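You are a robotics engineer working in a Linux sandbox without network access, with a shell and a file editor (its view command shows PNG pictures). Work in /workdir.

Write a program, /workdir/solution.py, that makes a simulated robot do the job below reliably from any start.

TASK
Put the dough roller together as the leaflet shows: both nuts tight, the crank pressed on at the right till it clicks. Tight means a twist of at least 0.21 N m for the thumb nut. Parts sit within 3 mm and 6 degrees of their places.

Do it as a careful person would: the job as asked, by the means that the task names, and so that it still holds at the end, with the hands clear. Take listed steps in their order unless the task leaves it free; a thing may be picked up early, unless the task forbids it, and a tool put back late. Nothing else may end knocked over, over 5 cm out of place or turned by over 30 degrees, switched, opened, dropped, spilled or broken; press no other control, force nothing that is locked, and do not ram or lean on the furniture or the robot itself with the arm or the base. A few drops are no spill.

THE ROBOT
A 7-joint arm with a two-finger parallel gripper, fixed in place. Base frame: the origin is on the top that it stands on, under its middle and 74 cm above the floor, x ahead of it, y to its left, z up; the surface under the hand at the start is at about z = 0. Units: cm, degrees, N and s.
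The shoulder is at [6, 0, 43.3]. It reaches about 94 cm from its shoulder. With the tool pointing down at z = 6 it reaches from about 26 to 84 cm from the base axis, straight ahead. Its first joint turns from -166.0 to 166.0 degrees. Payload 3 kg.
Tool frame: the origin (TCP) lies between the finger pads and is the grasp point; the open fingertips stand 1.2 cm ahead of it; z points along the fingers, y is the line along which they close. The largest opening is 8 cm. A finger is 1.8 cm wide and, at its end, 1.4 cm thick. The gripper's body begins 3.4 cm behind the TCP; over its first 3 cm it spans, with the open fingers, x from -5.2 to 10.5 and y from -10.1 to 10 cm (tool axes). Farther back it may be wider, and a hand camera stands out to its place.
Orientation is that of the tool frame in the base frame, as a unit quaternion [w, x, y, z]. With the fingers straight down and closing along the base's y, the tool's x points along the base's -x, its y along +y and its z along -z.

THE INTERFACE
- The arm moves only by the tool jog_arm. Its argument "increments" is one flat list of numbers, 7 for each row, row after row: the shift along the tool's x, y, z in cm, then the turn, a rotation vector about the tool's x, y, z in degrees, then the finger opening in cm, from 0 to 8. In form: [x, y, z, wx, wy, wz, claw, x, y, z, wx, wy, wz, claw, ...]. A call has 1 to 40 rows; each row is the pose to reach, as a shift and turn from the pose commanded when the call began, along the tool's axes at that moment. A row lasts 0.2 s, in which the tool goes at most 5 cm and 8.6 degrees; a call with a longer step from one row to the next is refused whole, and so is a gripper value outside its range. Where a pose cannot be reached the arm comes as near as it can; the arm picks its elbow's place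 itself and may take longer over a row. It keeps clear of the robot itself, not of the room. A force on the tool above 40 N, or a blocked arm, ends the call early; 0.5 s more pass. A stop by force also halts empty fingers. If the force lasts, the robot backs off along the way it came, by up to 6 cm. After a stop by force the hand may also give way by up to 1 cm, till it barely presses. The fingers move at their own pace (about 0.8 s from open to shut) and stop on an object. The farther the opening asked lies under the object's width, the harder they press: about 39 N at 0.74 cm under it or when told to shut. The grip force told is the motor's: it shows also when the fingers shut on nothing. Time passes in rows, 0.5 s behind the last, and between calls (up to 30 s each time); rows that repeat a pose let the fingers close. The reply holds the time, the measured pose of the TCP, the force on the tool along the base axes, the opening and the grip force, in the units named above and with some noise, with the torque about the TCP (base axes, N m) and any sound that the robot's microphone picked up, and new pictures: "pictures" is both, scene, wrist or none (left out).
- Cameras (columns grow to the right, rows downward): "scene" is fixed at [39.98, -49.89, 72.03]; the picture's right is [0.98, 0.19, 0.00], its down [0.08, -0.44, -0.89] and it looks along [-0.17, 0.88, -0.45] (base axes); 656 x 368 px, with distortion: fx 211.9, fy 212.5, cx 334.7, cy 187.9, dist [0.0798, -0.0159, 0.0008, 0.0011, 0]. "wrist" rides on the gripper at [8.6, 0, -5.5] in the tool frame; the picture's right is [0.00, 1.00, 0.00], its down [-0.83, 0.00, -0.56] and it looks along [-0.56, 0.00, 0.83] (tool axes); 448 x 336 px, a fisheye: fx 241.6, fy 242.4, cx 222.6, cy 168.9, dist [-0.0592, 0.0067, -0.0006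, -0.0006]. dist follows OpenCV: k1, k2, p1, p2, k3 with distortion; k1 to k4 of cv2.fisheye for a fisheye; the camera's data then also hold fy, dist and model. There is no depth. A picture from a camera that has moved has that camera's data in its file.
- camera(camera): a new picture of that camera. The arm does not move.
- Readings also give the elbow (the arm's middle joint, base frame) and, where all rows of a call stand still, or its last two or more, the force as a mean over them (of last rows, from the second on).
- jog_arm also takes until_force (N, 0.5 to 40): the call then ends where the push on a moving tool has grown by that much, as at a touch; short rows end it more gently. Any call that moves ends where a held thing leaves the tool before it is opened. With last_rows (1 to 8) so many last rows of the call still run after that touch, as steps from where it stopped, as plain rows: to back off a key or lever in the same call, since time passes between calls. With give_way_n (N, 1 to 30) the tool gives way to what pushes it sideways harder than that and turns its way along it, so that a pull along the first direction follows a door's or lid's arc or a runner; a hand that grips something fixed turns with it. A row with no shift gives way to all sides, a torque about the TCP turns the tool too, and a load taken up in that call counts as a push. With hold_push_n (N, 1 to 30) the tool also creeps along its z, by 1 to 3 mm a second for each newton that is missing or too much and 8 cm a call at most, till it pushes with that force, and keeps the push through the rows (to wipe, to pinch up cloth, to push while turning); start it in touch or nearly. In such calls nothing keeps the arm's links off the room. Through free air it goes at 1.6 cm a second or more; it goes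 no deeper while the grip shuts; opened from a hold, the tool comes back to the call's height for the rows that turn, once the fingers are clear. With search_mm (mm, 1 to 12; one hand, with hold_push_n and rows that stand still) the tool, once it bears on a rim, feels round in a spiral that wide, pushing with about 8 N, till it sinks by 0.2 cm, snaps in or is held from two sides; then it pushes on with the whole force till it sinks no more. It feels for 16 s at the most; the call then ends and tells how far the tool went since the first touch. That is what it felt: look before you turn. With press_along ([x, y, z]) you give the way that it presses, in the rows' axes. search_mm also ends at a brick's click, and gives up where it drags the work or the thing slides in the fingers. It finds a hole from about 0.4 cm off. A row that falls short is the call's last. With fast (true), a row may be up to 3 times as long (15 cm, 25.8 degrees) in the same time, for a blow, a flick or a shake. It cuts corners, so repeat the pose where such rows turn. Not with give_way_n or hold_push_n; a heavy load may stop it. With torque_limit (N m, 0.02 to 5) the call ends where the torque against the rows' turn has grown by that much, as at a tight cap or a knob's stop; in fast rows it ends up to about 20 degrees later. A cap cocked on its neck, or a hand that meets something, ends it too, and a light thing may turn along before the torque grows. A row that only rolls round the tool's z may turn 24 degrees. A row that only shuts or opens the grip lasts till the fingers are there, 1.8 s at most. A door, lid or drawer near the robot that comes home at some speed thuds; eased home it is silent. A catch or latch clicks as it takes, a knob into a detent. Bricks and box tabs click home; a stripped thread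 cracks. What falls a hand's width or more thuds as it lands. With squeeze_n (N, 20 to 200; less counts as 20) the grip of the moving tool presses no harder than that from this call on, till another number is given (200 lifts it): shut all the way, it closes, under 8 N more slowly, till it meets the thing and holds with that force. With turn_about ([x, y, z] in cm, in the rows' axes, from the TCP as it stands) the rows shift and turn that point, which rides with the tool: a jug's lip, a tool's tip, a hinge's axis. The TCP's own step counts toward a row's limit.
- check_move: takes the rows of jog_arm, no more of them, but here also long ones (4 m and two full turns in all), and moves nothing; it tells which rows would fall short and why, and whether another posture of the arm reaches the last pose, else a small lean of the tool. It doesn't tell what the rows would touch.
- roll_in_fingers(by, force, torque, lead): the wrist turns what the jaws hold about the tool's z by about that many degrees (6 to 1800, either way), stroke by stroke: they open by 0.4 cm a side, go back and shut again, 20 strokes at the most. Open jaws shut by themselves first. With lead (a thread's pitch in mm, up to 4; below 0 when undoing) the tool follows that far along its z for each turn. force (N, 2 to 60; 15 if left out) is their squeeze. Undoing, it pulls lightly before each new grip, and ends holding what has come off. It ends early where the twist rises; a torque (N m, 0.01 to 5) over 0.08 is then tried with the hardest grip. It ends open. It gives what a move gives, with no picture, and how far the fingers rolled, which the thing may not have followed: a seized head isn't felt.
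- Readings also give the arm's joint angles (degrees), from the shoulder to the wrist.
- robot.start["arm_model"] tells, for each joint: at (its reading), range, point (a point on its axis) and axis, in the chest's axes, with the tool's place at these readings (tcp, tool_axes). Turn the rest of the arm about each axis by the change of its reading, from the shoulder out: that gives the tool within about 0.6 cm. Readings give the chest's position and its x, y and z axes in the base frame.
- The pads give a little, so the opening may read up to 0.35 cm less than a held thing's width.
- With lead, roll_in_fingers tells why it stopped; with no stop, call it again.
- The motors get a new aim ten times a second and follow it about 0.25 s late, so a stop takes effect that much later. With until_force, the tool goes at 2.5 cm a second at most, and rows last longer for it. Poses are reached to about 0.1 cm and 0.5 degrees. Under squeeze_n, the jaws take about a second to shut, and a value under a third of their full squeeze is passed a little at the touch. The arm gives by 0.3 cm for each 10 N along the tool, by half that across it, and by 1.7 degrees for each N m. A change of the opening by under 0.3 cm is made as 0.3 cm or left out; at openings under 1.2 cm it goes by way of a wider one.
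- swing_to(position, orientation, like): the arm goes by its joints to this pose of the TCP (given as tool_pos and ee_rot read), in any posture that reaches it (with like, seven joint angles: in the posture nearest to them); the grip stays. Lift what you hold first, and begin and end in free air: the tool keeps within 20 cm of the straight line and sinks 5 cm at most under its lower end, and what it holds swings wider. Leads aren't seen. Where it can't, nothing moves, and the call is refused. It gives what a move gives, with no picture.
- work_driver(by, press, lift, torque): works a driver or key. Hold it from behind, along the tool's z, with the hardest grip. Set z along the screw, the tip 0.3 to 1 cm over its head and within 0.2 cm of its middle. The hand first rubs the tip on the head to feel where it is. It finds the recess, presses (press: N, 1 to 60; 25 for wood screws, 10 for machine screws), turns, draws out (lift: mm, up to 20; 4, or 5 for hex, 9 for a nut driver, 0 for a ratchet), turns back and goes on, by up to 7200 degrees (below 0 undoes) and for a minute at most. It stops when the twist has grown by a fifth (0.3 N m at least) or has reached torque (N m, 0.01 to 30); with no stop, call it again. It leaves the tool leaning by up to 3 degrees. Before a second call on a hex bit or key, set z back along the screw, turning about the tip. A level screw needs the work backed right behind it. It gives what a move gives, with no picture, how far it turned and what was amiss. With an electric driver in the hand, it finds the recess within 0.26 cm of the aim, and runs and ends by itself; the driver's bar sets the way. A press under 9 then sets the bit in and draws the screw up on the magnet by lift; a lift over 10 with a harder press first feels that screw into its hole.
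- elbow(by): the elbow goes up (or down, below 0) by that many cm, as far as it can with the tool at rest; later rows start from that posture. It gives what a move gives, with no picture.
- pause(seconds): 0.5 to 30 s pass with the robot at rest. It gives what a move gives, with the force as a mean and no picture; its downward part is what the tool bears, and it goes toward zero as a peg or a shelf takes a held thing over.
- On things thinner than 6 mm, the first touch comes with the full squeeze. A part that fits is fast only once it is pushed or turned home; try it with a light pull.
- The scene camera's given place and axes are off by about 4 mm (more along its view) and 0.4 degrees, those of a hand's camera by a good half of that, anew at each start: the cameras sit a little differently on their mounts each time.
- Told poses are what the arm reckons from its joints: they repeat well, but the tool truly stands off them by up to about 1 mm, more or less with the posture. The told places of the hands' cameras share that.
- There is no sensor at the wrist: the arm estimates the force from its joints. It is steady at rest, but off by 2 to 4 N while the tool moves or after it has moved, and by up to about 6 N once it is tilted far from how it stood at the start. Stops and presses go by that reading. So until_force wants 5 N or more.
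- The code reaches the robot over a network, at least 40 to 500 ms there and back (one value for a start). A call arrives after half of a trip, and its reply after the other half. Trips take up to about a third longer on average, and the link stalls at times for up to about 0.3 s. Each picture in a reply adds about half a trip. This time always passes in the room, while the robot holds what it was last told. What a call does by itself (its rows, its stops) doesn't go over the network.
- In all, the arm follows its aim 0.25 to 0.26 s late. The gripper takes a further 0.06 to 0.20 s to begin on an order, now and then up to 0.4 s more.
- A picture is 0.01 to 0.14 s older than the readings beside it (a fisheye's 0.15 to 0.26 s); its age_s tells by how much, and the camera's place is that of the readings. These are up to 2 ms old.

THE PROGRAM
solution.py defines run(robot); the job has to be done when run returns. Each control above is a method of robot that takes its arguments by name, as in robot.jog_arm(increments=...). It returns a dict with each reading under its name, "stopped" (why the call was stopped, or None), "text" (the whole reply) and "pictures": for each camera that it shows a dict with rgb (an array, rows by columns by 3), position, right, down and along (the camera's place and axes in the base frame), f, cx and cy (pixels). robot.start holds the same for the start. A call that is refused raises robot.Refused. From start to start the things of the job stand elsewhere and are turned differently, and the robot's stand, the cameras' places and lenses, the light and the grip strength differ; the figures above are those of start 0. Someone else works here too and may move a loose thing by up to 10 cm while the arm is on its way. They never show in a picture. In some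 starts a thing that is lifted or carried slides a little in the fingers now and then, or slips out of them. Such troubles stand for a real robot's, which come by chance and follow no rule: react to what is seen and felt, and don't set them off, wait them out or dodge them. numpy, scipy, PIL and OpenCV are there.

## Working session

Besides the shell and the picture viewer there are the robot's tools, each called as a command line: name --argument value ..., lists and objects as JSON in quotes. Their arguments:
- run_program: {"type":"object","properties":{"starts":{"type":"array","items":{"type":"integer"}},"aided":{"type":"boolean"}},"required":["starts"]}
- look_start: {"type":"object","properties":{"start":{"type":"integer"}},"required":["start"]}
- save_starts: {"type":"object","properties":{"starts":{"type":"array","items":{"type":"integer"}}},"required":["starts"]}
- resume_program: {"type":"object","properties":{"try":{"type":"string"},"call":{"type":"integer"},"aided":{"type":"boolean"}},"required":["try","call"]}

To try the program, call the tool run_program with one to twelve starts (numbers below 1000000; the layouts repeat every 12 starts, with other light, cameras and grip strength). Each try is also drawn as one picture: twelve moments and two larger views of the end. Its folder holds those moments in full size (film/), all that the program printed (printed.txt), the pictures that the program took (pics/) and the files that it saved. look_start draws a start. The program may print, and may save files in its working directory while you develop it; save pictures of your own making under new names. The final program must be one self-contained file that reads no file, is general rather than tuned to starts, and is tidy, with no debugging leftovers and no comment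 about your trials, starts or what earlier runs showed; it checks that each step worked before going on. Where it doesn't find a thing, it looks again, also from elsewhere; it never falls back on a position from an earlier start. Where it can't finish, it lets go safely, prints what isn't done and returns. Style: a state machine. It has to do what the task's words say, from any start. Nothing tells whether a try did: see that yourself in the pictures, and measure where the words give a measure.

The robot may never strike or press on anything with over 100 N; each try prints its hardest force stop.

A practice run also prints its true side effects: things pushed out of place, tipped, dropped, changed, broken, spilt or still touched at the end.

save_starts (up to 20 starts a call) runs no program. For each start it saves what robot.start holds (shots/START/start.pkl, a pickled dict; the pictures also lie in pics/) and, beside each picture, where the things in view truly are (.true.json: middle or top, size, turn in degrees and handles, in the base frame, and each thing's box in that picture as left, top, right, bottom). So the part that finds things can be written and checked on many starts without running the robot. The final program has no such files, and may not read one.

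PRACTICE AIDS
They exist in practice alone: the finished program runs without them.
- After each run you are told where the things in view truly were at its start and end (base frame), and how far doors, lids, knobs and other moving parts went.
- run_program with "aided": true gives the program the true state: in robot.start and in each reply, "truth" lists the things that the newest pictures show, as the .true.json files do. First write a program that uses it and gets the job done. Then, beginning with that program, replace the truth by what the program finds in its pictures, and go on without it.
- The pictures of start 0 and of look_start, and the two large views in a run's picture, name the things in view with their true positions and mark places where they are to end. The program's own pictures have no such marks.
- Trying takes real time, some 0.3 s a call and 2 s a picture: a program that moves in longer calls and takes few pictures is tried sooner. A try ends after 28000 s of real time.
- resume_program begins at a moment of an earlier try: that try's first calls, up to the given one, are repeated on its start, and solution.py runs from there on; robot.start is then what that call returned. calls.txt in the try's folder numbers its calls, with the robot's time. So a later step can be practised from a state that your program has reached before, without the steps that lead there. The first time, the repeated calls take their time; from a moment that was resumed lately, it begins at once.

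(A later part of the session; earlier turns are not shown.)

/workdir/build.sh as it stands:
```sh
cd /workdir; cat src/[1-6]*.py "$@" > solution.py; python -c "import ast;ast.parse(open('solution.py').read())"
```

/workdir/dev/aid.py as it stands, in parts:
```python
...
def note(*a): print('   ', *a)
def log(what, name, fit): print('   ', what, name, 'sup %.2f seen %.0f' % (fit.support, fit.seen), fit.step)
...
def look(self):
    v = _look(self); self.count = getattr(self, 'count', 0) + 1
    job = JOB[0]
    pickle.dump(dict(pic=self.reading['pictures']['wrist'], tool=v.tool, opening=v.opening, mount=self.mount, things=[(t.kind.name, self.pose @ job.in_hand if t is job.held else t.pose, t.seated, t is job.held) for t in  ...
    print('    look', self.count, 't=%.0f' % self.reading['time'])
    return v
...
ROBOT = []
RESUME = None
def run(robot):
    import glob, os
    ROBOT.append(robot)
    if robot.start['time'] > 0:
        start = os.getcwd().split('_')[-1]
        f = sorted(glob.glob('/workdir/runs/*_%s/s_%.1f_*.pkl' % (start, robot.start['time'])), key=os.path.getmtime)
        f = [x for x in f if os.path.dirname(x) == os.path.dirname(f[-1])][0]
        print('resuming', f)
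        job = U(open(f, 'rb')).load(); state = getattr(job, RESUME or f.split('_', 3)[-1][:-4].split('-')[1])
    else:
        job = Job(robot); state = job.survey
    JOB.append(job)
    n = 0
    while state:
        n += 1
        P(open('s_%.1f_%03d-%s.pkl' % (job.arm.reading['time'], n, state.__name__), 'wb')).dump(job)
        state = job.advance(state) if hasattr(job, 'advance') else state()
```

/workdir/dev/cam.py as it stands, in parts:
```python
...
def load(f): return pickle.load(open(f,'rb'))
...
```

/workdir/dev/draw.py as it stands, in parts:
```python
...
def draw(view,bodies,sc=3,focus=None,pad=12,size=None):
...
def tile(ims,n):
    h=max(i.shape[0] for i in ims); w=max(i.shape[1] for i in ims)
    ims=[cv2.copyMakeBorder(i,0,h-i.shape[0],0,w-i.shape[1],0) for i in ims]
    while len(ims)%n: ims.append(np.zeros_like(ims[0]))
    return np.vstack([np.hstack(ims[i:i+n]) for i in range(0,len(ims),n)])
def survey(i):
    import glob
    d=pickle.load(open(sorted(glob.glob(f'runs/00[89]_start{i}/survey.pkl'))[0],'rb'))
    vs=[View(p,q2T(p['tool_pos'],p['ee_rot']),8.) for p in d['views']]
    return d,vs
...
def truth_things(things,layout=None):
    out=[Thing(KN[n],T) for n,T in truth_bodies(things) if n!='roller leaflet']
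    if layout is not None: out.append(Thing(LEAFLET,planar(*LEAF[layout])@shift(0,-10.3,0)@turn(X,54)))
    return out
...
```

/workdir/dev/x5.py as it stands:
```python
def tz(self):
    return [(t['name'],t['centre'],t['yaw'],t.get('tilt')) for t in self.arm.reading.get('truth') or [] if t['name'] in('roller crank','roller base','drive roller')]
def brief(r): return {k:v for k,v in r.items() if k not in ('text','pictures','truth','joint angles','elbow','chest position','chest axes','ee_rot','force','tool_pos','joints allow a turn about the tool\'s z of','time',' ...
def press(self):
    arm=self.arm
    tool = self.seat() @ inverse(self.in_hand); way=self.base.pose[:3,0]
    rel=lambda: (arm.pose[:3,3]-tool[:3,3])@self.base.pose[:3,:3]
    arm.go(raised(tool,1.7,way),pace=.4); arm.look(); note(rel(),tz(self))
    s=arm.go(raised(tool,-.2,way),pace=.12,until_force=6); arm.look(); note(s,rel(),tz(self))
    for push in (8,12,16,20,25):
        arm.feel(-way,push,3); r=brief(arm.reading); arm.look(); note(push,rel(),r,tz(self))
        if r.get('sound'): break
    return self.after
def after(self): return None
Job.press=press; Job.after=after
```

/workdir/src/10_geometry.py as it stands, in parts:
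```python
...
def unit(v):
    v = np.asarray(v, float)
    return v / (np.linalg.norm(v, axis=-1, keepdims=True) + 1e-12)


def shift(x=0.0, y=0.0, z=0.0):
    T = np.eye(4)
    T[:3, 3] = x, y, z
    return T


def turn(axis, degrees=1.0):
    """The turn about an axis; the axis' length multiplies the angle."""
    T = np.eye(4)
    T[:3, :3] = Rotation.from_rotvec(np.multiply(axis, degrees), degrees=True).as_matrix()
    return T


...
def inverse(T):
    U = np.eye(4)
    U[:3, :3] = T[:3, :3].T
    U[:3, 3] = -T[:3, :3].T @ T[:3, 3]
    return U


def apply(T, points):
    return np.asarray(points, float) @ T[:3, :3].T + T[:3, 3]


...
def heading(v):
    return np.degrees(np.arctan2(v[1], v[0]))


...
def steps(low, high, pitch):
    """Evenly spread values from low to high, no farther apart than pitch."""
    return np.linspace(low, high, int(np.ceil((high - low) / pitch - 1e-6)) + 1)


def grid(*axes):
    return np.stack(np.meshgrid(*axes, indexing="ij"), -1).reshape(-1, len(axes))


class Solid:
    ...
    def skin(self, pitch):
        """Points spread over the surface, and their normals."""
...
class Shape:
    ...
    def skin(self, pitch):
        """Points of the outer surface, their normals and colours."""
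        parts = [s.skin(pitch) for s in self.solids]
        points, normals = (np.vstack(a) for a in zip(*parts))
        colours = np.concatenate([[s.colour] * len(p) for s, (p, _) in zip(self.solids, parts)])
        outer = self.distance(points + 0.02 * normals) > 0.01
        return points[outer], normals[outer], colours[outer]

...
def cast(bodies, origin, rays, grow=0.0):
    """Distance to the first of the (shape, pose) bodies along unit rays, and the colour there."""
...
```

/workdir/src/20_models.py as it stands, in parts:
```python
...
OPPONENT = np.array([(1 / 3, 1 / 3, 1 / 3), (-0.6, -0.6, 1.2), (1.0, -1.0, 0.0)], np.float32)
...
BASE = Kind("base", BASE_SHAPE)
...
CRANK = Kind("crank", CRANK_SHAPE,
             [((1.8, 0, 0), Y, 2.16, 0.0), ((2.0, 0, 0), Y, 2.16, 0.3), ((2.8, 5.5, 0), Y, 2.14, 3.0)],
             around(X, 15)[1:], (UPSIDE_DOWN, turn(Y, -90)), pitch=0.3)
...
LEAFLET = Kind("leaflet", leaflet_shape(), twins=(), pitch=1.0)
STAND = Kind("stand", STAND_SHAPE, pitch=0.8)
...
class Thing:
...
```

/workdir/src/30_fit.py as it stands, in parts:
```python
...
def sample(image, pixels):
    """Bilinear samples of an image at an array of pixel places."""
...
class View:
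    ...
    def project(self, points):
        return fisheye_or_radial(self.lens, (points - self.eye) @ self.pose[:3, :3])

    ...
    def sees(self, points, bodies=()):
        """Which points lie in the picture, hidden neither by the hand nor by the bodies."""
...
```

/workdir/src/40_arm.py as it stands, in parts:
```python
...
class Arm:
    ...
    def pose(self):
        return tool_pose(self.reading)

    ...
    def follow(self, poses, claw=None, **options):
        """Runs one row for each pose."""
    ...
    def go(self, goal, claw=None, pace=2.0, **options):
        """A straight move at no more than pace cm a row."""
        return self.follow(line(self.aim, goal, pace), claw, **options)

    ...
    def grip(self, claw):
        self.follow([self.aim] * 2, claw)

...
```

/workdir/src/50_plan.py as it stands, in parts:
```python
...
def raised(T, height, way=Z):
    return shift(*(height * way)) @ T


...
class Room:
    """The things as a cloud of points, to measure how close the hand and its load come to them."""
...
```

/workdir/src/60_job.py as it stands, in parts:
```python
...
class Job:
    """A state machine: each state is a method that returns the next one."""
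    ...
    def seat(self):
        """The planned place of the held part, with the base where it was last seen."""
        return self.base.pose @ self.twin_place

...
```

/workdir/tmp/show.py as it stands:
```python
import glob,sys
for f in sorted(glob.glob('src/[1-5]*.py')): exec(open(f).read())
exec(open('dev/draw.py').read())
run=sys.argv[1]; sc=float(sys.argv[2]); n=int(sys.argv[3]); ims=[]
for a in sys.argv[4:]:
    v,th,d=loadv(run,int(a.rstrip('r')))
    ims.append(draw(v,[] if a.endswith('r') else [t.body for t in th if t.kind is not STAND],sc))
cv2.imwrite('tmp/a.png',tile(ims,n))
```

```bash
cd /workdir && python - <<'EOF'
s=open('dev/aid.py').read()
s=s.replace("""        f = sorted(glob.glob('/workdir/runs/*_%s/s_%.1f_*.pkl' % (start, robot.start['time'])), key=os.path.getmtime)
        f = [x for x in f if os.path.dirname(x) == os.path.dirname(f[-1])][0]
""","""        f = sorted(glob.glob('/workdir/runs/%s/s_*_%s*.pkl' % SNAP))[0]
""")
s=s.replace("RESUME = None","RESUME = SNAP = None")
s=s.replace("state = getattr(job, RESUME or","job.arm.reading = robot.start; state = getattr(job, RESUME or")
open('dev/aid.py','w').write(s)
EOF
echo "SNAP=('019_start0','019')" >> dev/x5.py; sh build.sh dev/aid.py dev/aid2.py dev/x5.py
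```

```text
(no output)
```

resume_program --try "019_start0" --call 291 --aided true

```text
start 0: the program ran to its end; ended at 960 s after 14 calls; force stops 0; side effects: roller crank is still touched; picture: runs/026_start0/film.png
truly, at the start (base frame, cm): roller base middle [47.9, 14.9, 6.5], turned -3.0 degrees; bearing block middle [27.1, 5.9, 1.9], turned 10.0 degrees; bearing block middle [19.7, -0.2, 1.9], turned 22.0 degrees; bearing block middle [60.8, 7.8, 1.9], turned 12.0 degrees; bearing block middle [67.8, 9.7, 1.9], turned -18.0 degrees; plain roller middle [22.0, 17.3, 2.3], turned 72.0 degrees; drive roller middle [25.5, 24.8, 2.3], turned -108.0 degrees; dough shelf middle [40.0, -6.1, 3.1], turned 0.0 degrees; top block middle [62.3, 16.7, 0.8], turned -10.0 degrees; dough shelf middle [55.9, -2.5, 3.1], turned -13.0 degrees; top block middle [69.0, 17.3, 0.8], turned -22.0 degrees; tie bar middle [72.3, 25.9, 0.4], turned 18.0 degrees; thumb nut middle [83.2, 11.9, 0.8], turned -1.0 degrees; thumb nut middle [76.5, 12.7, 0.8], turned 16.0 degrees; roller crank middle [73.0, -4.5, 1.1], turned 115.0 degrees
truly, at the end (base frame, cm): roller base middle [47.7, 14.7, 6.5], turned -4.0 degrees; bearing block middle [55.8, 14.1, 6.9], turned -4.0 degrees; bearing block middle [39.5, 15.2, 6.9], turned -4.0 degrees; bearing block middle [39.6, 15.2, 3.2], turned -4.0 degrees; bearing block middle [55.8, 14.0, 3.2], turned 176.0 degrees; plain roller middle [47.7, 14.7, 4.4], turned -95.0 degrees; drive roller middle [48.6, 14.6, 8.1], turned 86.0 degrees; dough shelf middle [47.3, 10.0, 4.5], turned -4.0 degrees; top block middle [39.5, 15.4, 9.6], turned -4.0 degrees; dough shelf middle [48.1, 19.3, 4.5], turned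 -4.0 degrees; top block middle [55.8, 14.1, 9.6], turned -5.0 degrees; tie bar middle [47.8, 16.6, 10.8], turned -4.0 degrees; thumb nut middle [39.7, 17.2, 12.0], turned 121.0 degrees; thumb nut middle [55.9, 16.0, 12.0], turned -145.0 degrees; roller crank middle [60.1, 16.6, 8.1], turned 86.0 degrees; roller leaflet middle [43.2, 43.5, 13.3], turned 4.0 degrees
1], 88.0, 90), ('roller crank', [60.2, 17.1, 8.1], 87.0, 90)]
    look 58 t=919
    8 [-0.04 -0.28  0.14] {'stopped': None, 'mean force': [7.88, 0.0, -0.73], 'torque': [-0.12, 0.26, -0.19], 'grip_width': 2.08, 'the tool went since the first touch': [-0.09, -0.23, 0.04]} [('roller base', [47.8, 14.8, 6.5], -3.0, 0), ('drive roller', [48.7, 14.7, 8.1], 85.0, 90), ('roller crank', [60.2, 16.8, 8.2], 87.0, 90)]
    look 59 t=937
    12 [-0.16 -0.37  0.17] {'stopped': None, 'mean force': [8.18, -0.99, -0.76], 'torque': [-0.1, 0.14, -0.44], 'grip_width': 2.1, 'the tool went since the first touch': [-0.11, -0.12, 0.02]} [('roller base', [47.7, 14.8, 6.5], -4.0, 0), ('drive roller', [48.6, 14.7, 8.2], 84.0, 90), ('roller crank', [60.1, 16.7, 8.2], 86.0, 90)]
    look 60 t=945
    16 [-0.17 -0.38  0.05] {'stopped': 'stopped in row 10: it sank and bears again, or is held from two sides; the commanded pose is now the measured one', 'mean force': [8.64, 0.48, -2.57], 'torque': [0.07, -0.02, -0.12], 'grip_width': 2.1, 'the tool went since the first touch': [-0.04, 0.03, -0.12], 'stopped in row 10': 'it sank and bears again, or is held from two sides; the commanded pose is now the measured one'} [('roller base', [47.7, 14.7, 6.5], -4.0, 0), ('drive roller', [48.6, 14.7, 8.1], 86.0, 90), ('roller crank', [60.1, 16.7, 8.0], 86.0, 90)]
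    look 61 t=952
    20 [-0.22 -0.41  0.1 ] {'stopped': 'stopped in row 10: it sank and bears again, or is held from two sides; the commanded pose is now the measured one', 'mean force': [9.16, -1.89, -2.6], 'torque': [-0.04, 0.17, -0.19], 'grip_width': 2.1, 'the tool went since the first touch': [-0.01, 0.0, -0.05], 'stopped in row 10': 'it sank and bears again, or is held from two sides; the commanded pose is now the measured one'} [('roller base', [47.7, 14.7, 6.5], -4.0, 0), ('drive roller', [48.6, 14.6, 8.1], 85.0, 90), ('roller crank', [60.1, 16.6, 8.1], 86.0, 90)]
    look 62 t=960
    25 [-0.25 -0.42  0.09] {'stopped': 'stopped in row 10: it sank and bears again, or is held from two sides; the commanded pose is now the measured one', 'mean force': [9.08, -1.15, -2.57], 'torque': [-0.12, 0.17, 0.01], 'grip_width': 2.1, 'the tool went since the first touch': [-0.01, 0.04, -0.09], 'stopped in row 10': 'it sank and bears again, or is held from two sides; the commanded pose is now the measured one'} [('roller base', [47.7, 14.7, 6.5], -4.0, 0), ('drive roller', [48.6, 14.6, 8.1], 86.0, 90), ('roller crank', [60.1, 16.6, 8.1], 86.0, 90)]
```

```bash
cd /workdir && head -6 runs/026_start0/printed.txt | cut -c1-400; grep -c . runs/026_start0/printed.txt; python tmp/show.py 026_start0 1.5 2 56r 57r 58r 62r
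```

```text
resuming /workdir/runs/019_start0/s_893.9_019-press.pkl
    look 56 t=895
    [ 1.71 -0.06  0.05] [('roller base', [47.9, 14.9, 6.5], -3.0, 0), ('drive roller', [48.8, 14.8, 8.1], 88.0, 90), ('roller crank', [61.9, 17.0, 8.1], 87.0, 90)]
    look 57 t=900
    stopped in row 16: the force on the tool changed by as much as was asked; the commanded pose now lies on the row's line, as far along as the tool got [ 0.03 -0.02  0.04] [('roller base', [47.9, 14.9, 6.5], -3.0, 0), ('drive roller', [48.8, 14.8, 8.1], 88.0, 90), ('roller crank', [60.2, 17.1, 8.1], 87.0, 90)]
    look 58 t=919
15
```

View /workdir/tmp/a.png

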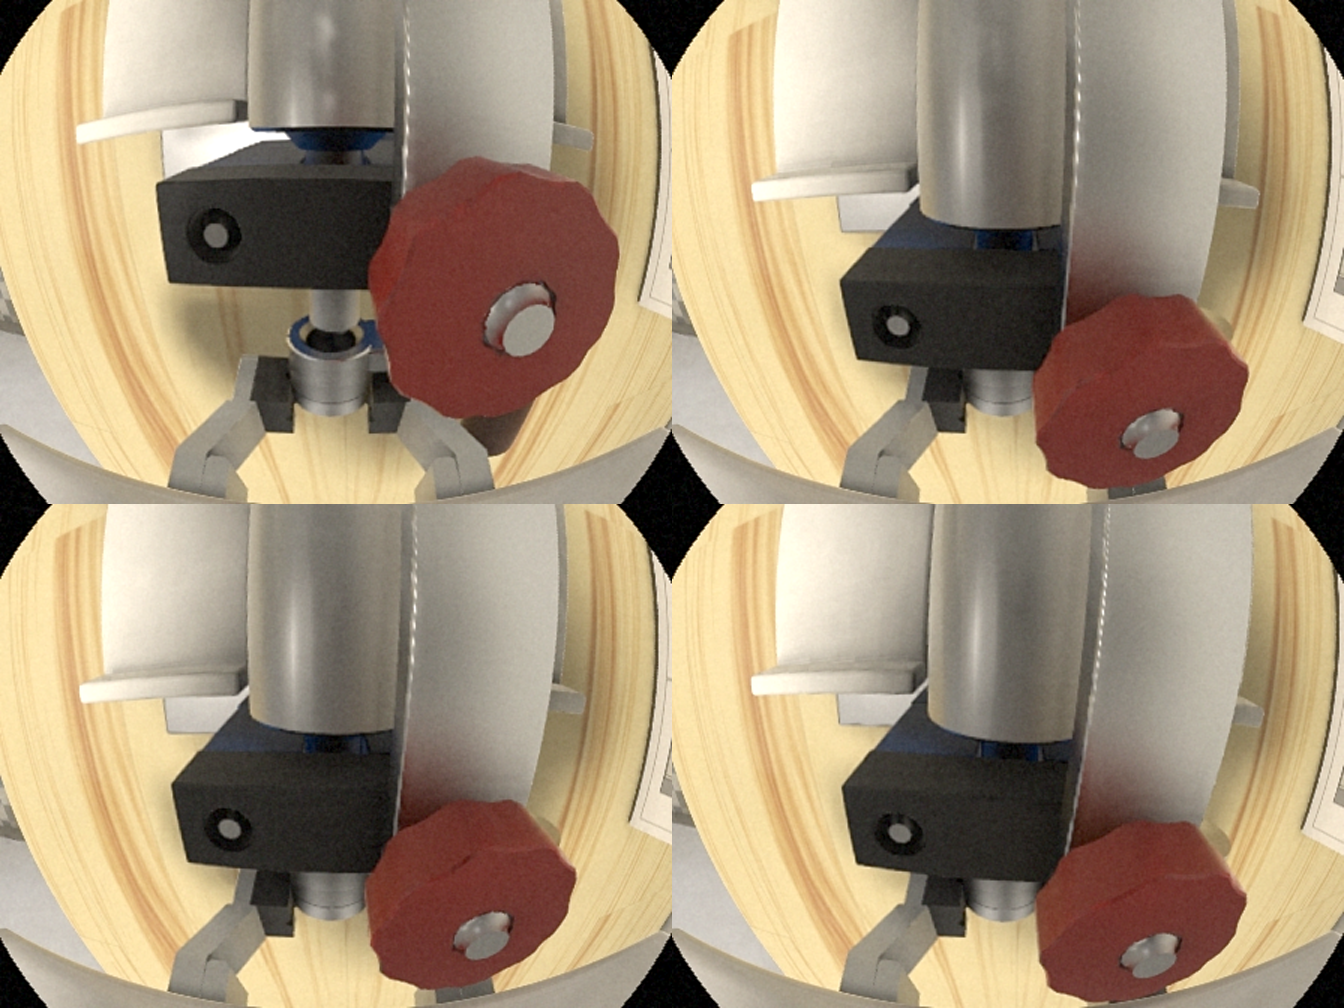

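```bash
cd /workdir && cat > dev/x5.py <<'EOF'
def tz(self):
    return [(t['centre'],t['yaw']) for t in self.arm.reading.get('truth') or [] if t['name'] in('roller crank','roller base','drive roller')]
def brief(r): return {k:v for k,v in r.items() if k not in ('text','pictures','truth','joint angles','elbow','chest position','chest axes','ee_rot','tool_pos','joints allow a turn about the tool\'s z of','time','finger_force','grip_width')}
def press(self):
    arm=self.arm
    tool = self.seat() @ inverse(self.in_hand); way=self.base.pose[:3,0]
    rel=lambda: (arm.pose[:3,3]-tool[:3,3])@self.base.pose[:3,:3]
    arm.go(raised(tool,1.7,way),pace=.4)
    s=arm.go(raised(tool,0.3,way),pace=.12,until_force=6); note(s,rel(),arm.force)
    for d in (0.1,0,-.1,-.2,-.3,-.4,-.5,-.6,-.8,-1.0):
        arm.follow([raised(tool,d,way)]*2,pictures='wrist'); r=brief(arm.reading); note(d,rel(),r,tz(self))
        if 'click' in arm.reading['text']: break
    return self.after
def after(self): return None
Job.press=press; Job.after=after
SNAP=('019_start0','019')
EOF
sh build.sh dev/aid.py dev/aid2.py dev/x5.py
```

```text
(no output)
```

resume_program --try "019_start0" --call 291 --aided true

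```text
start 0: the program ran to its end; ended at 910 s after 12 calls; force stops 0; side effects: roller crank is still touched; picture: runs/027_start0/film.png
truly, at the start (base frame, cm): roller base middle [47.9, 14.9, 6.5], turned -3.0 degrees; bearing block middle [27.1, 5.9, 1.9], turned 10.0 degrees; bearing block middle [19.7, -0.2, 1.9], turned 22.0 degrees; bearing block middle [60.8, 7.8, 1.9], turned 12.0 degrees; bearing block middle [67.8, 9.7, 1.9], turned -18.0 degrees; plain roller middle [22.0, 17.3, 2.3], turned 72.0 degrees; drive roller middle [25.5, 24.8, 2.3], turned -108.0 degrees; dough shelf middle [40.0, -6.1, 3.1], turned 0.0 degrees; top block middle [62.3, 16.7, 0.8], turned -10.0 degrees; dough shelf middle [55.9, -2.5, 3.1], turned -13.0 degrees; top block middle [69.0, 17.3, 0.8], turned -22.0 degrees; tie bar middle [72.3, 25.9, 0.4], turned 18.0 degrees; thumb nut middle [83.2, 11.9, 0.8], turned -1.0 degrees; thumb nut middle [76.5, 12.7, 0.8], turned 16.0 degrees; roller crank middle [73.0, -4.5, 1.1], turned 115.0 degrees
truly, at the end (base frame, cm): roller base middle [46.9, 14.9, 6.5], turned -3.0 degrees; bearing block middle [55.0, 14.5, 6.9], turned -3.0 degrees; bearing block middle [38.7, 15.3, 6.9], turned -3.0 degrees; bearing block middle [38.8, 15.3, 3.2], turned -3.0 degrees; bearing block middle [55.0, 14.5, 3.2], turned 177.0 degrees; plain roller middle [46.9, 14.9, 4.4], turned -93.0 degrees; drive roller middle [47.7, 14.9, 8.1], turned 86.0 degrees; dough shelf middle [46.7, 10.3, 4.5], turned -3.0 degrees; top block middle [38.7, 15.4, 9.6], turned -3.0 degrees; dough shelf middle [47.2, 19.6, 4.5], turned -3.0 degrees; top block middle [55.0, 14.5, 9.6], turned -4.0 degrees; tie bar middle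 [46.9, 16.9, 10.8], turned -3.0 degrees; thumb nut middle [38.9, 17.3, 12.0], turned 123.0 degrees; thumb nut middle [55.1, 16.4, 12.0], turned -144.0 degrees; roller crank middle [59.2, 17.1, 8.2], turned 88.0 degrees; roller leaflet middle [43.2, 43.5, 13.3], turned 4.0 degrees
resuming /workdir/runs/019_start0/s_893.9_019-press.pkl
    None [ 0.29  0.01 -0.  ] [ 0.4 -0.1  1. ]
    0.1 [ 0.16 -0.04  0.01] {'stopped': None, 'force': [2.5, 0.3, 0.6], 'torque': [-0.01, 0.15, 0.01]} [([47.9, 14.9, 6.5], -3.0), ([48.8, 14.8, 8.1], 88.0), ([60.4, 17.1, 8.0], 87.0)]
    0 [ 0.03 -0.02  0.03] {'stopped': None, 'force': [2.1, -0.3, 0.2], 'torque': [-0.06, 0.1, -0.08], 'heard': 'snap'} [([47.9, 14.9, 6.5], -3.0), ([48.8, 14.8, 8.1], 88.0), ([60.2, 17.1, 8.1], 88.0)]
    -0.1 [ 0.03 -0.04  0.03] {'stopped': None, 'force': [4.2, 0.2, -0.7], 'torque': [-0.03, 0.15, -0.11]} [([47.9, 14.9, 6.5], -3.0), ([48.8, 14.8, 8.1], 88.0), ([60.2, 17.1, 8.1], 87.0)]
    -0.2 [ 0.03 -0.03  0.05] {'stopped': None, 'force': [7.0, -0.3, -1.3], 'torque': [-0.09, 0.18, -0.06]} [([47.9, 14.9, 6.5], -3.0), ([48.8, 14.8, 8.1], 87.0), ([60.2, 17.1, 8.1], 87.0)]
    -0.3 [ 0.02 -0.02  0.1 ] {'stopped': None, 'force': [9.2, -1.1, -2.0], 'torque': [-0.05, 0.17, -0.08]} [([47.9, 14.9, 6.5], -3.0), ([48.8, 14.8, 8.1], 86.0), ([60.2, 17.1, 8.1], 87.0)]
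    -0.4 [ 0.02 -0.03  0.11] {'stopped': None, 'force': [11.4, -0.5, -1.7], 'torque': [-0.03, 0.19, -0.1]} [([47.9, 14.9, 6.5], -3.0), ([48.8, 14.8, 8.1], 86.0), ([60.2, 17.1, 8.1], 87.0)]
    -0.5 [ 0.02 -0.01  0.16] {'stopped': None, 'force': [14.5, -1.3, -1.9], 'torque': [-0.09, 0.26, -0.03]} [([47.9, 14.9, 6.5], -3.0), ([48.8, 14.8, 8.1], 86.0), ([60.2, 17.1, 8.2], 87.0)]
    -0.6 [ 0.01 -0.01  0.19] {'stopped': None, 'force': [17.3, -1.6, -4.4], 'torque': [-0.07, 0.23, -0.08]} [([47.9, 14.9, 6.5], -3.0), ([48.8, 14.8, 8.2], 85.0), ([60.2, 17.1, 8.2], 87.0)]
    -0.8 [-0.02 -0.06  0.2 ] {'stopped': None, 'force': [22.6, -0.6, -8.0], 'torque': [-0.17, 0.21, -0.08]} [([47.9, 14.9, 6.5], -3.0), ([48.7, 14.8, 8.2], 85.0), ([60.2, 17.0, 8.2], 87.0)]
    -1.0 [-1.03 -0.03  0.16] {'stopped': None, 'force': [20.0, -2.5, -2.9], 'torque': [0.07, 0.09, -0.1]} [([46.9, 14.9, 6.5], -3.0), ([47.7, 14.9, 8.1], 86.0), ([59.2, 17.1, 8.2], 88.0)]
```

```bash
cd /workdir
cat > dev/x5.py <<'EOF'
def tz(self):
    return [(t['centre'],t['yaw']) for t in self.arm.reading.get('truth') or [] if t['name'] in('roller crank','roller base','drive roller')]
def brief(r): return {k:v for k,v in r.items() if k not in ('text','pictures','truth','joint angles','elbow','chest position','chest axes','ee_rot','tool_pos','joints allow a turn about the tool\'s z of','time','finger_force','grip_width','torque')}
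def press(self):
    arm=self.arm
    tool = self.seat() @ inverse(self.in_hand); way=self.base.pose[:3,0]
    rel=lambda: (arm.pose[:3,3]-tool[:3,3])@self.base.pose[:3,:3]
    arm.go(raised(tool,1.7,way),pace=.4)
    s=arm.go(raised(tool,0.3,way),pace=.12,until_force=6); note(s,rel(),arm.force)
    for d in (0.2,.15,0.1,.05,0,-.05,-.1,-.2,-.3):
        arm.follow([raised(tool,d,way)]*2); r=brief(arm.reading); note(d,rel(),r)
        if r.get('heard'): break
    for d in (0.1,.2,.3,0.03):
        arm.follow([raised(tool,d,way)]*2); r=brief(arm.reading); note(d,rel(),r)
    arm.grip(2.8); note(brief(arm.reading)); arm.look(); note(tz(self))
    arm.go(raised(arm.aim,3,way),pace=.5); note(brief(arm.reading));arm.look(); note(tz(self))
    arm.go(raised(arm.aim,12),pace=1.5); arm.look(); note(tz(self))
    return self.after
def after(self): return None
Job.press=press; Job.after=after
SNAP=('019_start0','019')
EOF
sh build.sh dev/aid.py dev/aid2.py dev/x5.py
```

```text
(no output)
```

resume_program --try "019_start0" --call 291 --aided true

```text
start 0: the program ran to its end; ended at 917 s after 17 calls; force stops 0; side effects: none; picture: runs/028_start0/film.png
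truly, at the start (base frame, cm): roller base middle [47.9, 14.9, 6.5], turned -3.0 degrees; bearing block middle [27.1, 5.9, 1.9], turned 10.0 degrees; bearing block middle [19.7, -0.2, 1.9], turned 22.0 degrees; bearing block middle [60.8, 7.8, 1.9], turned 12.0 degrees; bearing block middle [67.8, 9.7, 1.9], turned -18.0 degrees; plain roller middle [22.0, 17.3, 2.3], turned 72.0 degrees; drive roller middle [25.5, 24.8, 2.3], turned -108.0 degrees; dough shelf middle [40.0, -6.1, 3.1], turned 0.0 degrees; top block middle [62.3, 16.7, 0.8], turned -10.0 degrees; dough shelf middle [55.9, -2.5, 3.1], turned -13.0 degrees; top block middle [69.0, 17.3, 0.8], turned -22.0 degrees; tie bar middle [72.3, 25.9, 0.4], turned 18.0 degrees; thumb nut middle [83.2, 11.9, 0.8], turned -1.0 degrees; thumb nut middle [76.5, 12.7, 0.8], turned 16.0 degrees; roller crank middle [73.0, -4.5, 1.1], turned 115.0 degrees
truly, at the end (base frame, cm): roller base middle [47.9, 14.9, 6.5], turned -3.0 degrees; bearing block middle [56.0, 14.6, 6.9], turned -2.0 degrees; bearing block middle [39.7, 15.3, 6.9], turned -3.0 degrees; bearing block middle [39.8, 15.3, 3.2], turned -3.0 degrees; bearing block middle [56.0, 14.5, 3.2], turned 177.0 degrees; plain roller middle [47.9, 14.9, 4.4], turned -93.0 degrees; drive roller middle [48.8, 14.9, 8.1], turned -93.0 degrees; dough shelf middle [47.6, 10.2, 4.5], turned -3.0 degrees; top block middle [39.7, 15.4, 9.6], turned -3.0 degrees; dough shelf middle [48.2, 19.6, 4.5], turned -3.0 degrees; top block middle [56.0, 14.5, 9.6], turned -3.0 degrees; tie bar middle [47.9, 16.9, 10.8], turned -3.0 degrees; thumb nut middle [39.9, 17.2, 12.0], turned 123.0 degrees; thumb nut middle [56.1, 16.5, 12.0], turned -144.0 degrees; roller crank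 middle [60.1, 14.4, 5.3], turned -96.0 degrees; roller leaflet middle [43.2, 43.5, 13.3], turned 4.0 degrees
resuming /workdir/runs/019_start0/s_893.9_019-press.pkl
    None [0.3  0.03 0.01] [ 0.9 -0.9  0.3]
    0.2 [ 0.2   0.01 -0.  ] {'stopped': None, 'force': [0.8, -1.1, -1.3]}
    0.15 [ 0.21  0.01 -0.  ] {'stopped': None, 'force': [1.1, -1.3, -1.7]}
    0.1 [ 0.13 -0.02 -0.01] {'stopped': None, 'force': [2.6, -1.2, -1.0]}
    0.05 [ 0.12 -0.02 -0.01] {'stopped': None, 'force': [2.6, -1.3, -1.2]}
    0 [ 0.04 -0.    0.03] {'stopped': None, 'force': [1.3, -1.0, 0.1], 'heard': 'snap'}
    0.1 [0.12 0.   0.05] {'stopped': None, 'force': [-1.1, -0.9, 0.0]}
    0.2 [0.19 0.04 0.04] {'stopped': None, 'force': [-1.8, -0.1, -0.5]}
    0.3 [0.29 0.01 0.03] {'stopped': None, 'force': [-2.3, 1.0, 0.6]}
    0.03 [ 0.04 -0.01  0.03] {'stopped': None, 'force': [2.7, 0.3, -0.1]}
    {'stopped': None, 'force': [1.3, 0.1, -1.8], 'mean force': [1.64, 0.07, -1.34]}
    look 56 t=910
    [([47.9, 14.9, 6.5], -3.0), ([48.8, 14.9, 8.1], -93.0), ([60.1, 14.4, 5.3], -96.0)]
    {'stopped': None, 'force': [-0.8, -1.0, 1.0]}
    look 57 t=913
    [([47.9, 14.9, 6.5], -3.0), ([48.8, 14.9, 8.1], -93.0), ([60.1, 14.4, 5.3], -96.0)]
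    look 58 t=916
    [([47.9, 14.9, 6.5], -3.0), ([48.8, 14.9, 8.1], -93.0), ([60.1, 14.4, 5.3], -96.0)]
```

```bash
cd /workdir
cat > tmp/v.py <<'EOF'
import glob,sys,time,json
for f in sorted(glob.glob('src/[1-5]*.py')): exec(open(f).read())
exec(open('dev/draw.py').read())
ims=[]
for i in map(int,sys.argv[1:]):
    d,vs=survey(i)
    ims+=[v.rgb[...,::-1] for v in vs]
cv2.imwrite('tmp/a.png',tile(ims,4))
EOF
python tmp/v.py 1 3 5 9
```

```text
(no output)
```

View /workdir/tmp/a.png

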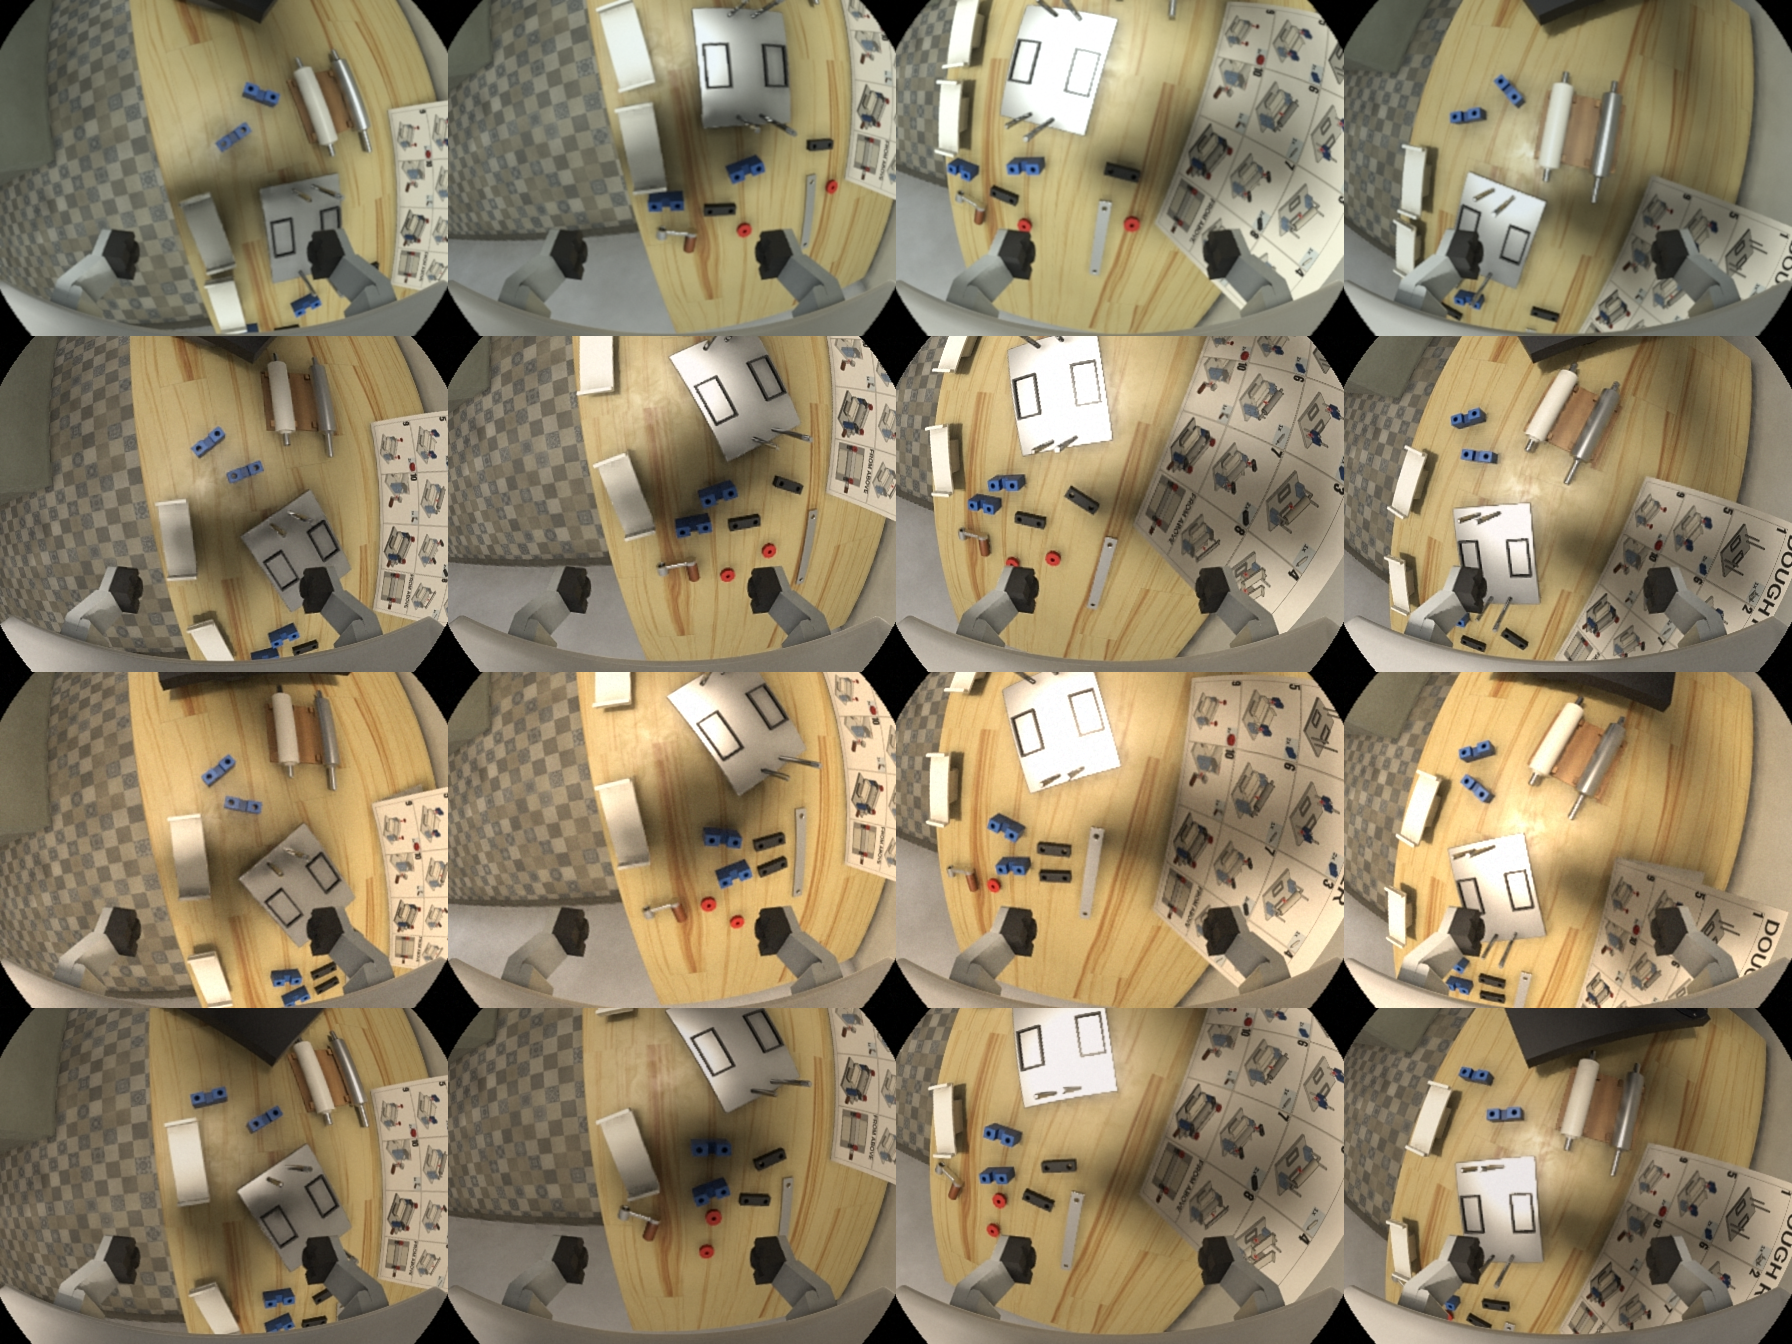

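```bash
cd /workdir && cat > tmp/c.py <<'EOF'
import glob,sys,time,json
for f in sorted(glob.glob('src/[1-5]*.py')): exec(open(f).read())
exec(open('dev/draw.py').read())
np.set_printoptions(precision=2,suppress=True,linewidth=170)
data={}
for i in range(12):
    d,vs=survey(i)
    things=truth_things(json.load(open(f'shots/{i}/pics/000_scene.true.json'))['things'],i)+[Thing(STAND,np.eye(4))]
    base=[t for t in things if t.kind is BASE][0]
    bodies=[t.body for t in things]
    row=[]
    for v in vs:
        F=np.log(v.smooth+12)@OPPONENT.T
        P=np.c_[grid(steps(-25,35,1),steps(-12,12,1)),np.zeros(61*25)]
        P=apply(shift(*base.middle*(1,1,0))@turn(Z,heading(base.middle)-15),P)
        P=P[v.sees(P,bodies)&(Room(things).cloud[:2,::7].T[None]-P[:,None,:2]).__pow__(2).sum(2).min(1).__gt__(4)]
        w=sample(F,v.project(P)); m=np.median(w,0); row.append(m)
        data.setdefault('wood',[]).append(w-m)
        for t in things:
            if t.kind is STAND: continue
            p,n,c=t.kind.shape.skin(0.3 if t.kind is not LEAFLET else 1); p=apply(t.pose,p); n=n@t.pose[:3,:3].T
            ok=v.sees(p,bodies)
            for s in (X,Y,-X,-Y): ok&=np.isfinite(cast([t.body],v.eye,unit(p+.3*s-v.eye))[0])
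            for cc in set(c):
                k=ok&(c==cc)
                if k.any(): data.setdefault(t.kind.name+str(cc),[]).append(sample(F,v.project(p[k]))-m)
    print(i,np.array(row).ravel())
import pickle; pickle.dump(data,open('tmp/col.pkl','wb'))
ims=[]
for k,a in data.items():
    a=np.vstack(a); print('%-16s'%k,len(a),*[np.percentile(a[:,j],(3,25,50,75,97)) for j in range(3)])
EOF
python tmp/c.py
```

```text
0 [ 5.06 -0.5   0.13  5.01 -0.5   0.13  5.23 -0.5   0.12  5.18 -0.45  0.12]
1 [ 4.92 -0.43  0.07  4.99 -0.45  0.07  5.19 -0.43  0.07  5.09 -0.4   0.06]
2 [ 5.07 -0.44  0.07  5.06 -0.45  0.07  5.19 -0.41  0.06  5.23 -0.39  0.06]
3 [ 4.93 -0.5   0.12  4.9  -0.51  0.13  5.16 -0.48  0.12  5.13 -0.45  0.12]
4 [ 5.29 -0.47  0.11  5.21 -0.49  0.12  5.38 -0.46  0.11  5.46 -0.38  0.03]
5 [ 5.04 -0.61  0.18  4.86 -0.62  0.19  5.21 -0.61  0.18  5.29 -0.55  0.17]
6 [ 4.7  -0.42  0.07  4.79 -0.43  0.07  4.99 -0.39  0.06  4.94 -0.38  0.06]
7 [ 4.96 -0.37  0.05  4.96 -0.38  0.05  5.03 -0.37  0.05  5.1  -0.31  0.04]
8 [ 5.26 -0.57  0.14  5.16 -0.58  0.15  5.37 -0.54  0.13  5.39 -0.5   0.1 ]
9 [ 4.79 -0.56  0.16  4.75 -0.57  0.16  5.07 -0.55  0.15  5.07 -0.51  0.15]
10 [ 5.04 -0.49  0.12  4.92 -0.51  0.13  5.08 -0.48  0.12  5.04 -0.45  0.11]
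11 [ 4.8  -0.45  0.07  4.9  -0.45  0.07  5.14 -0.42  0.07  5.18 -0.41  0.07]
wood             17790 [-0.54 -0.1   0.    0.08  0.22] [-0.14 -0.03  0.    0.03  0.15] [-0.05 -0.01  0.    0.01  0.09]
base3            58231 [-1.03 -0.53 -0.19  0.15  0.48] [0.26 0.36 0.39 0.41 0.51] [-0.13 -0.1  -0.09 -0.08 -0.03]
base5            124024 [-0.57 -0.11  0.11  0.36  0.57] [0.22 0.37 0.39 0.42 0.54] [-0.15 -0.1  -0.09 -0.08 -0.03]
bearing block1   45832 [-1.25 -0.89 -0.71 -0.45 -0.14] [0.18 0.6  0.84 1.   1.22] [-0.48 -0.35 -0.25 -0.15 -0.03]
plain roller4    12999 [-0.29  0.07  0.19  0.28  0.39] [0.14 0.29 0.32 0.34 0.43] [-0.12 -0.07 -0.07 -0.06  0.02]
plain roller5    1009 [-0.91 -0.44 -0.19  0.03  0.25] [0.06 0.19 0.28 0.32 0.38] [-0.09 -0.07 -0.06 -0.03  0.03]
drive roller5    14598 [-0.63 -0.45 -0.31 -0.14  0.31] [0.01 0.21 0.3  0.35 0.42] [-0.1  -0.08 -0.06 -0.03  0.07]
dough shelf4     72116 [-0.64 -0.02  0.26  0.38  0.59] [0.04 0.3  0.35 0.38 0.5 ] [-0.16 -0.09 -0.08 -0.06  0.02]
top block3       13721 [-1.51 -1.16 -0.92 -0.76 -0.22] [-0.09  0.1   0.27  0.36  0.42] [-0.11 -0.08 -0.05 -0.01  0.04]
tie bar5         12225 [-0.32 -0.05  0.01  0.06  0.18] [0.04 0.27 0.35 0.38 0.41] [-0.1  -0.09 -0.08 -0.05  0.01]
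crank5           5849 [-0.7  -0.33 -0.17 -0.02  0.25] [-0.12  0.04  0.2   0.3   0.4 ] [-0.09 -0.06 -0.03  0.01  0.14]
crank6           2319 [-1.1  -0.72 -0.53 -0.41 -0.16] [-0.34 -0.25 -0.19 -0.12  0.05] [0.07 0.22 0.27 0.31 0.34]
leaflet4         23997 [-0.91 -0.4  -0.13  0.13  0.4 ] [-0.04  0.23  0.27  0.31  0.4 ] [-0.11 -0.06 -0.05 -0.04  0.05]
thumb nut2       3562 [-1.11 -0.67 -0.52 -0.39 -0.04] [-0.53 -0.33 -0.29 -0.24 -0.08] [0.16 0.65 0.82 0.88 1.13]
roller rest6     3276 [-0.81 -0.55 -0.37 -0.25 -0.03] [-0.15 -0.1  -0.06  0.01  0.19] [-0.01  0.09  0.12  0.14  0.17]
```

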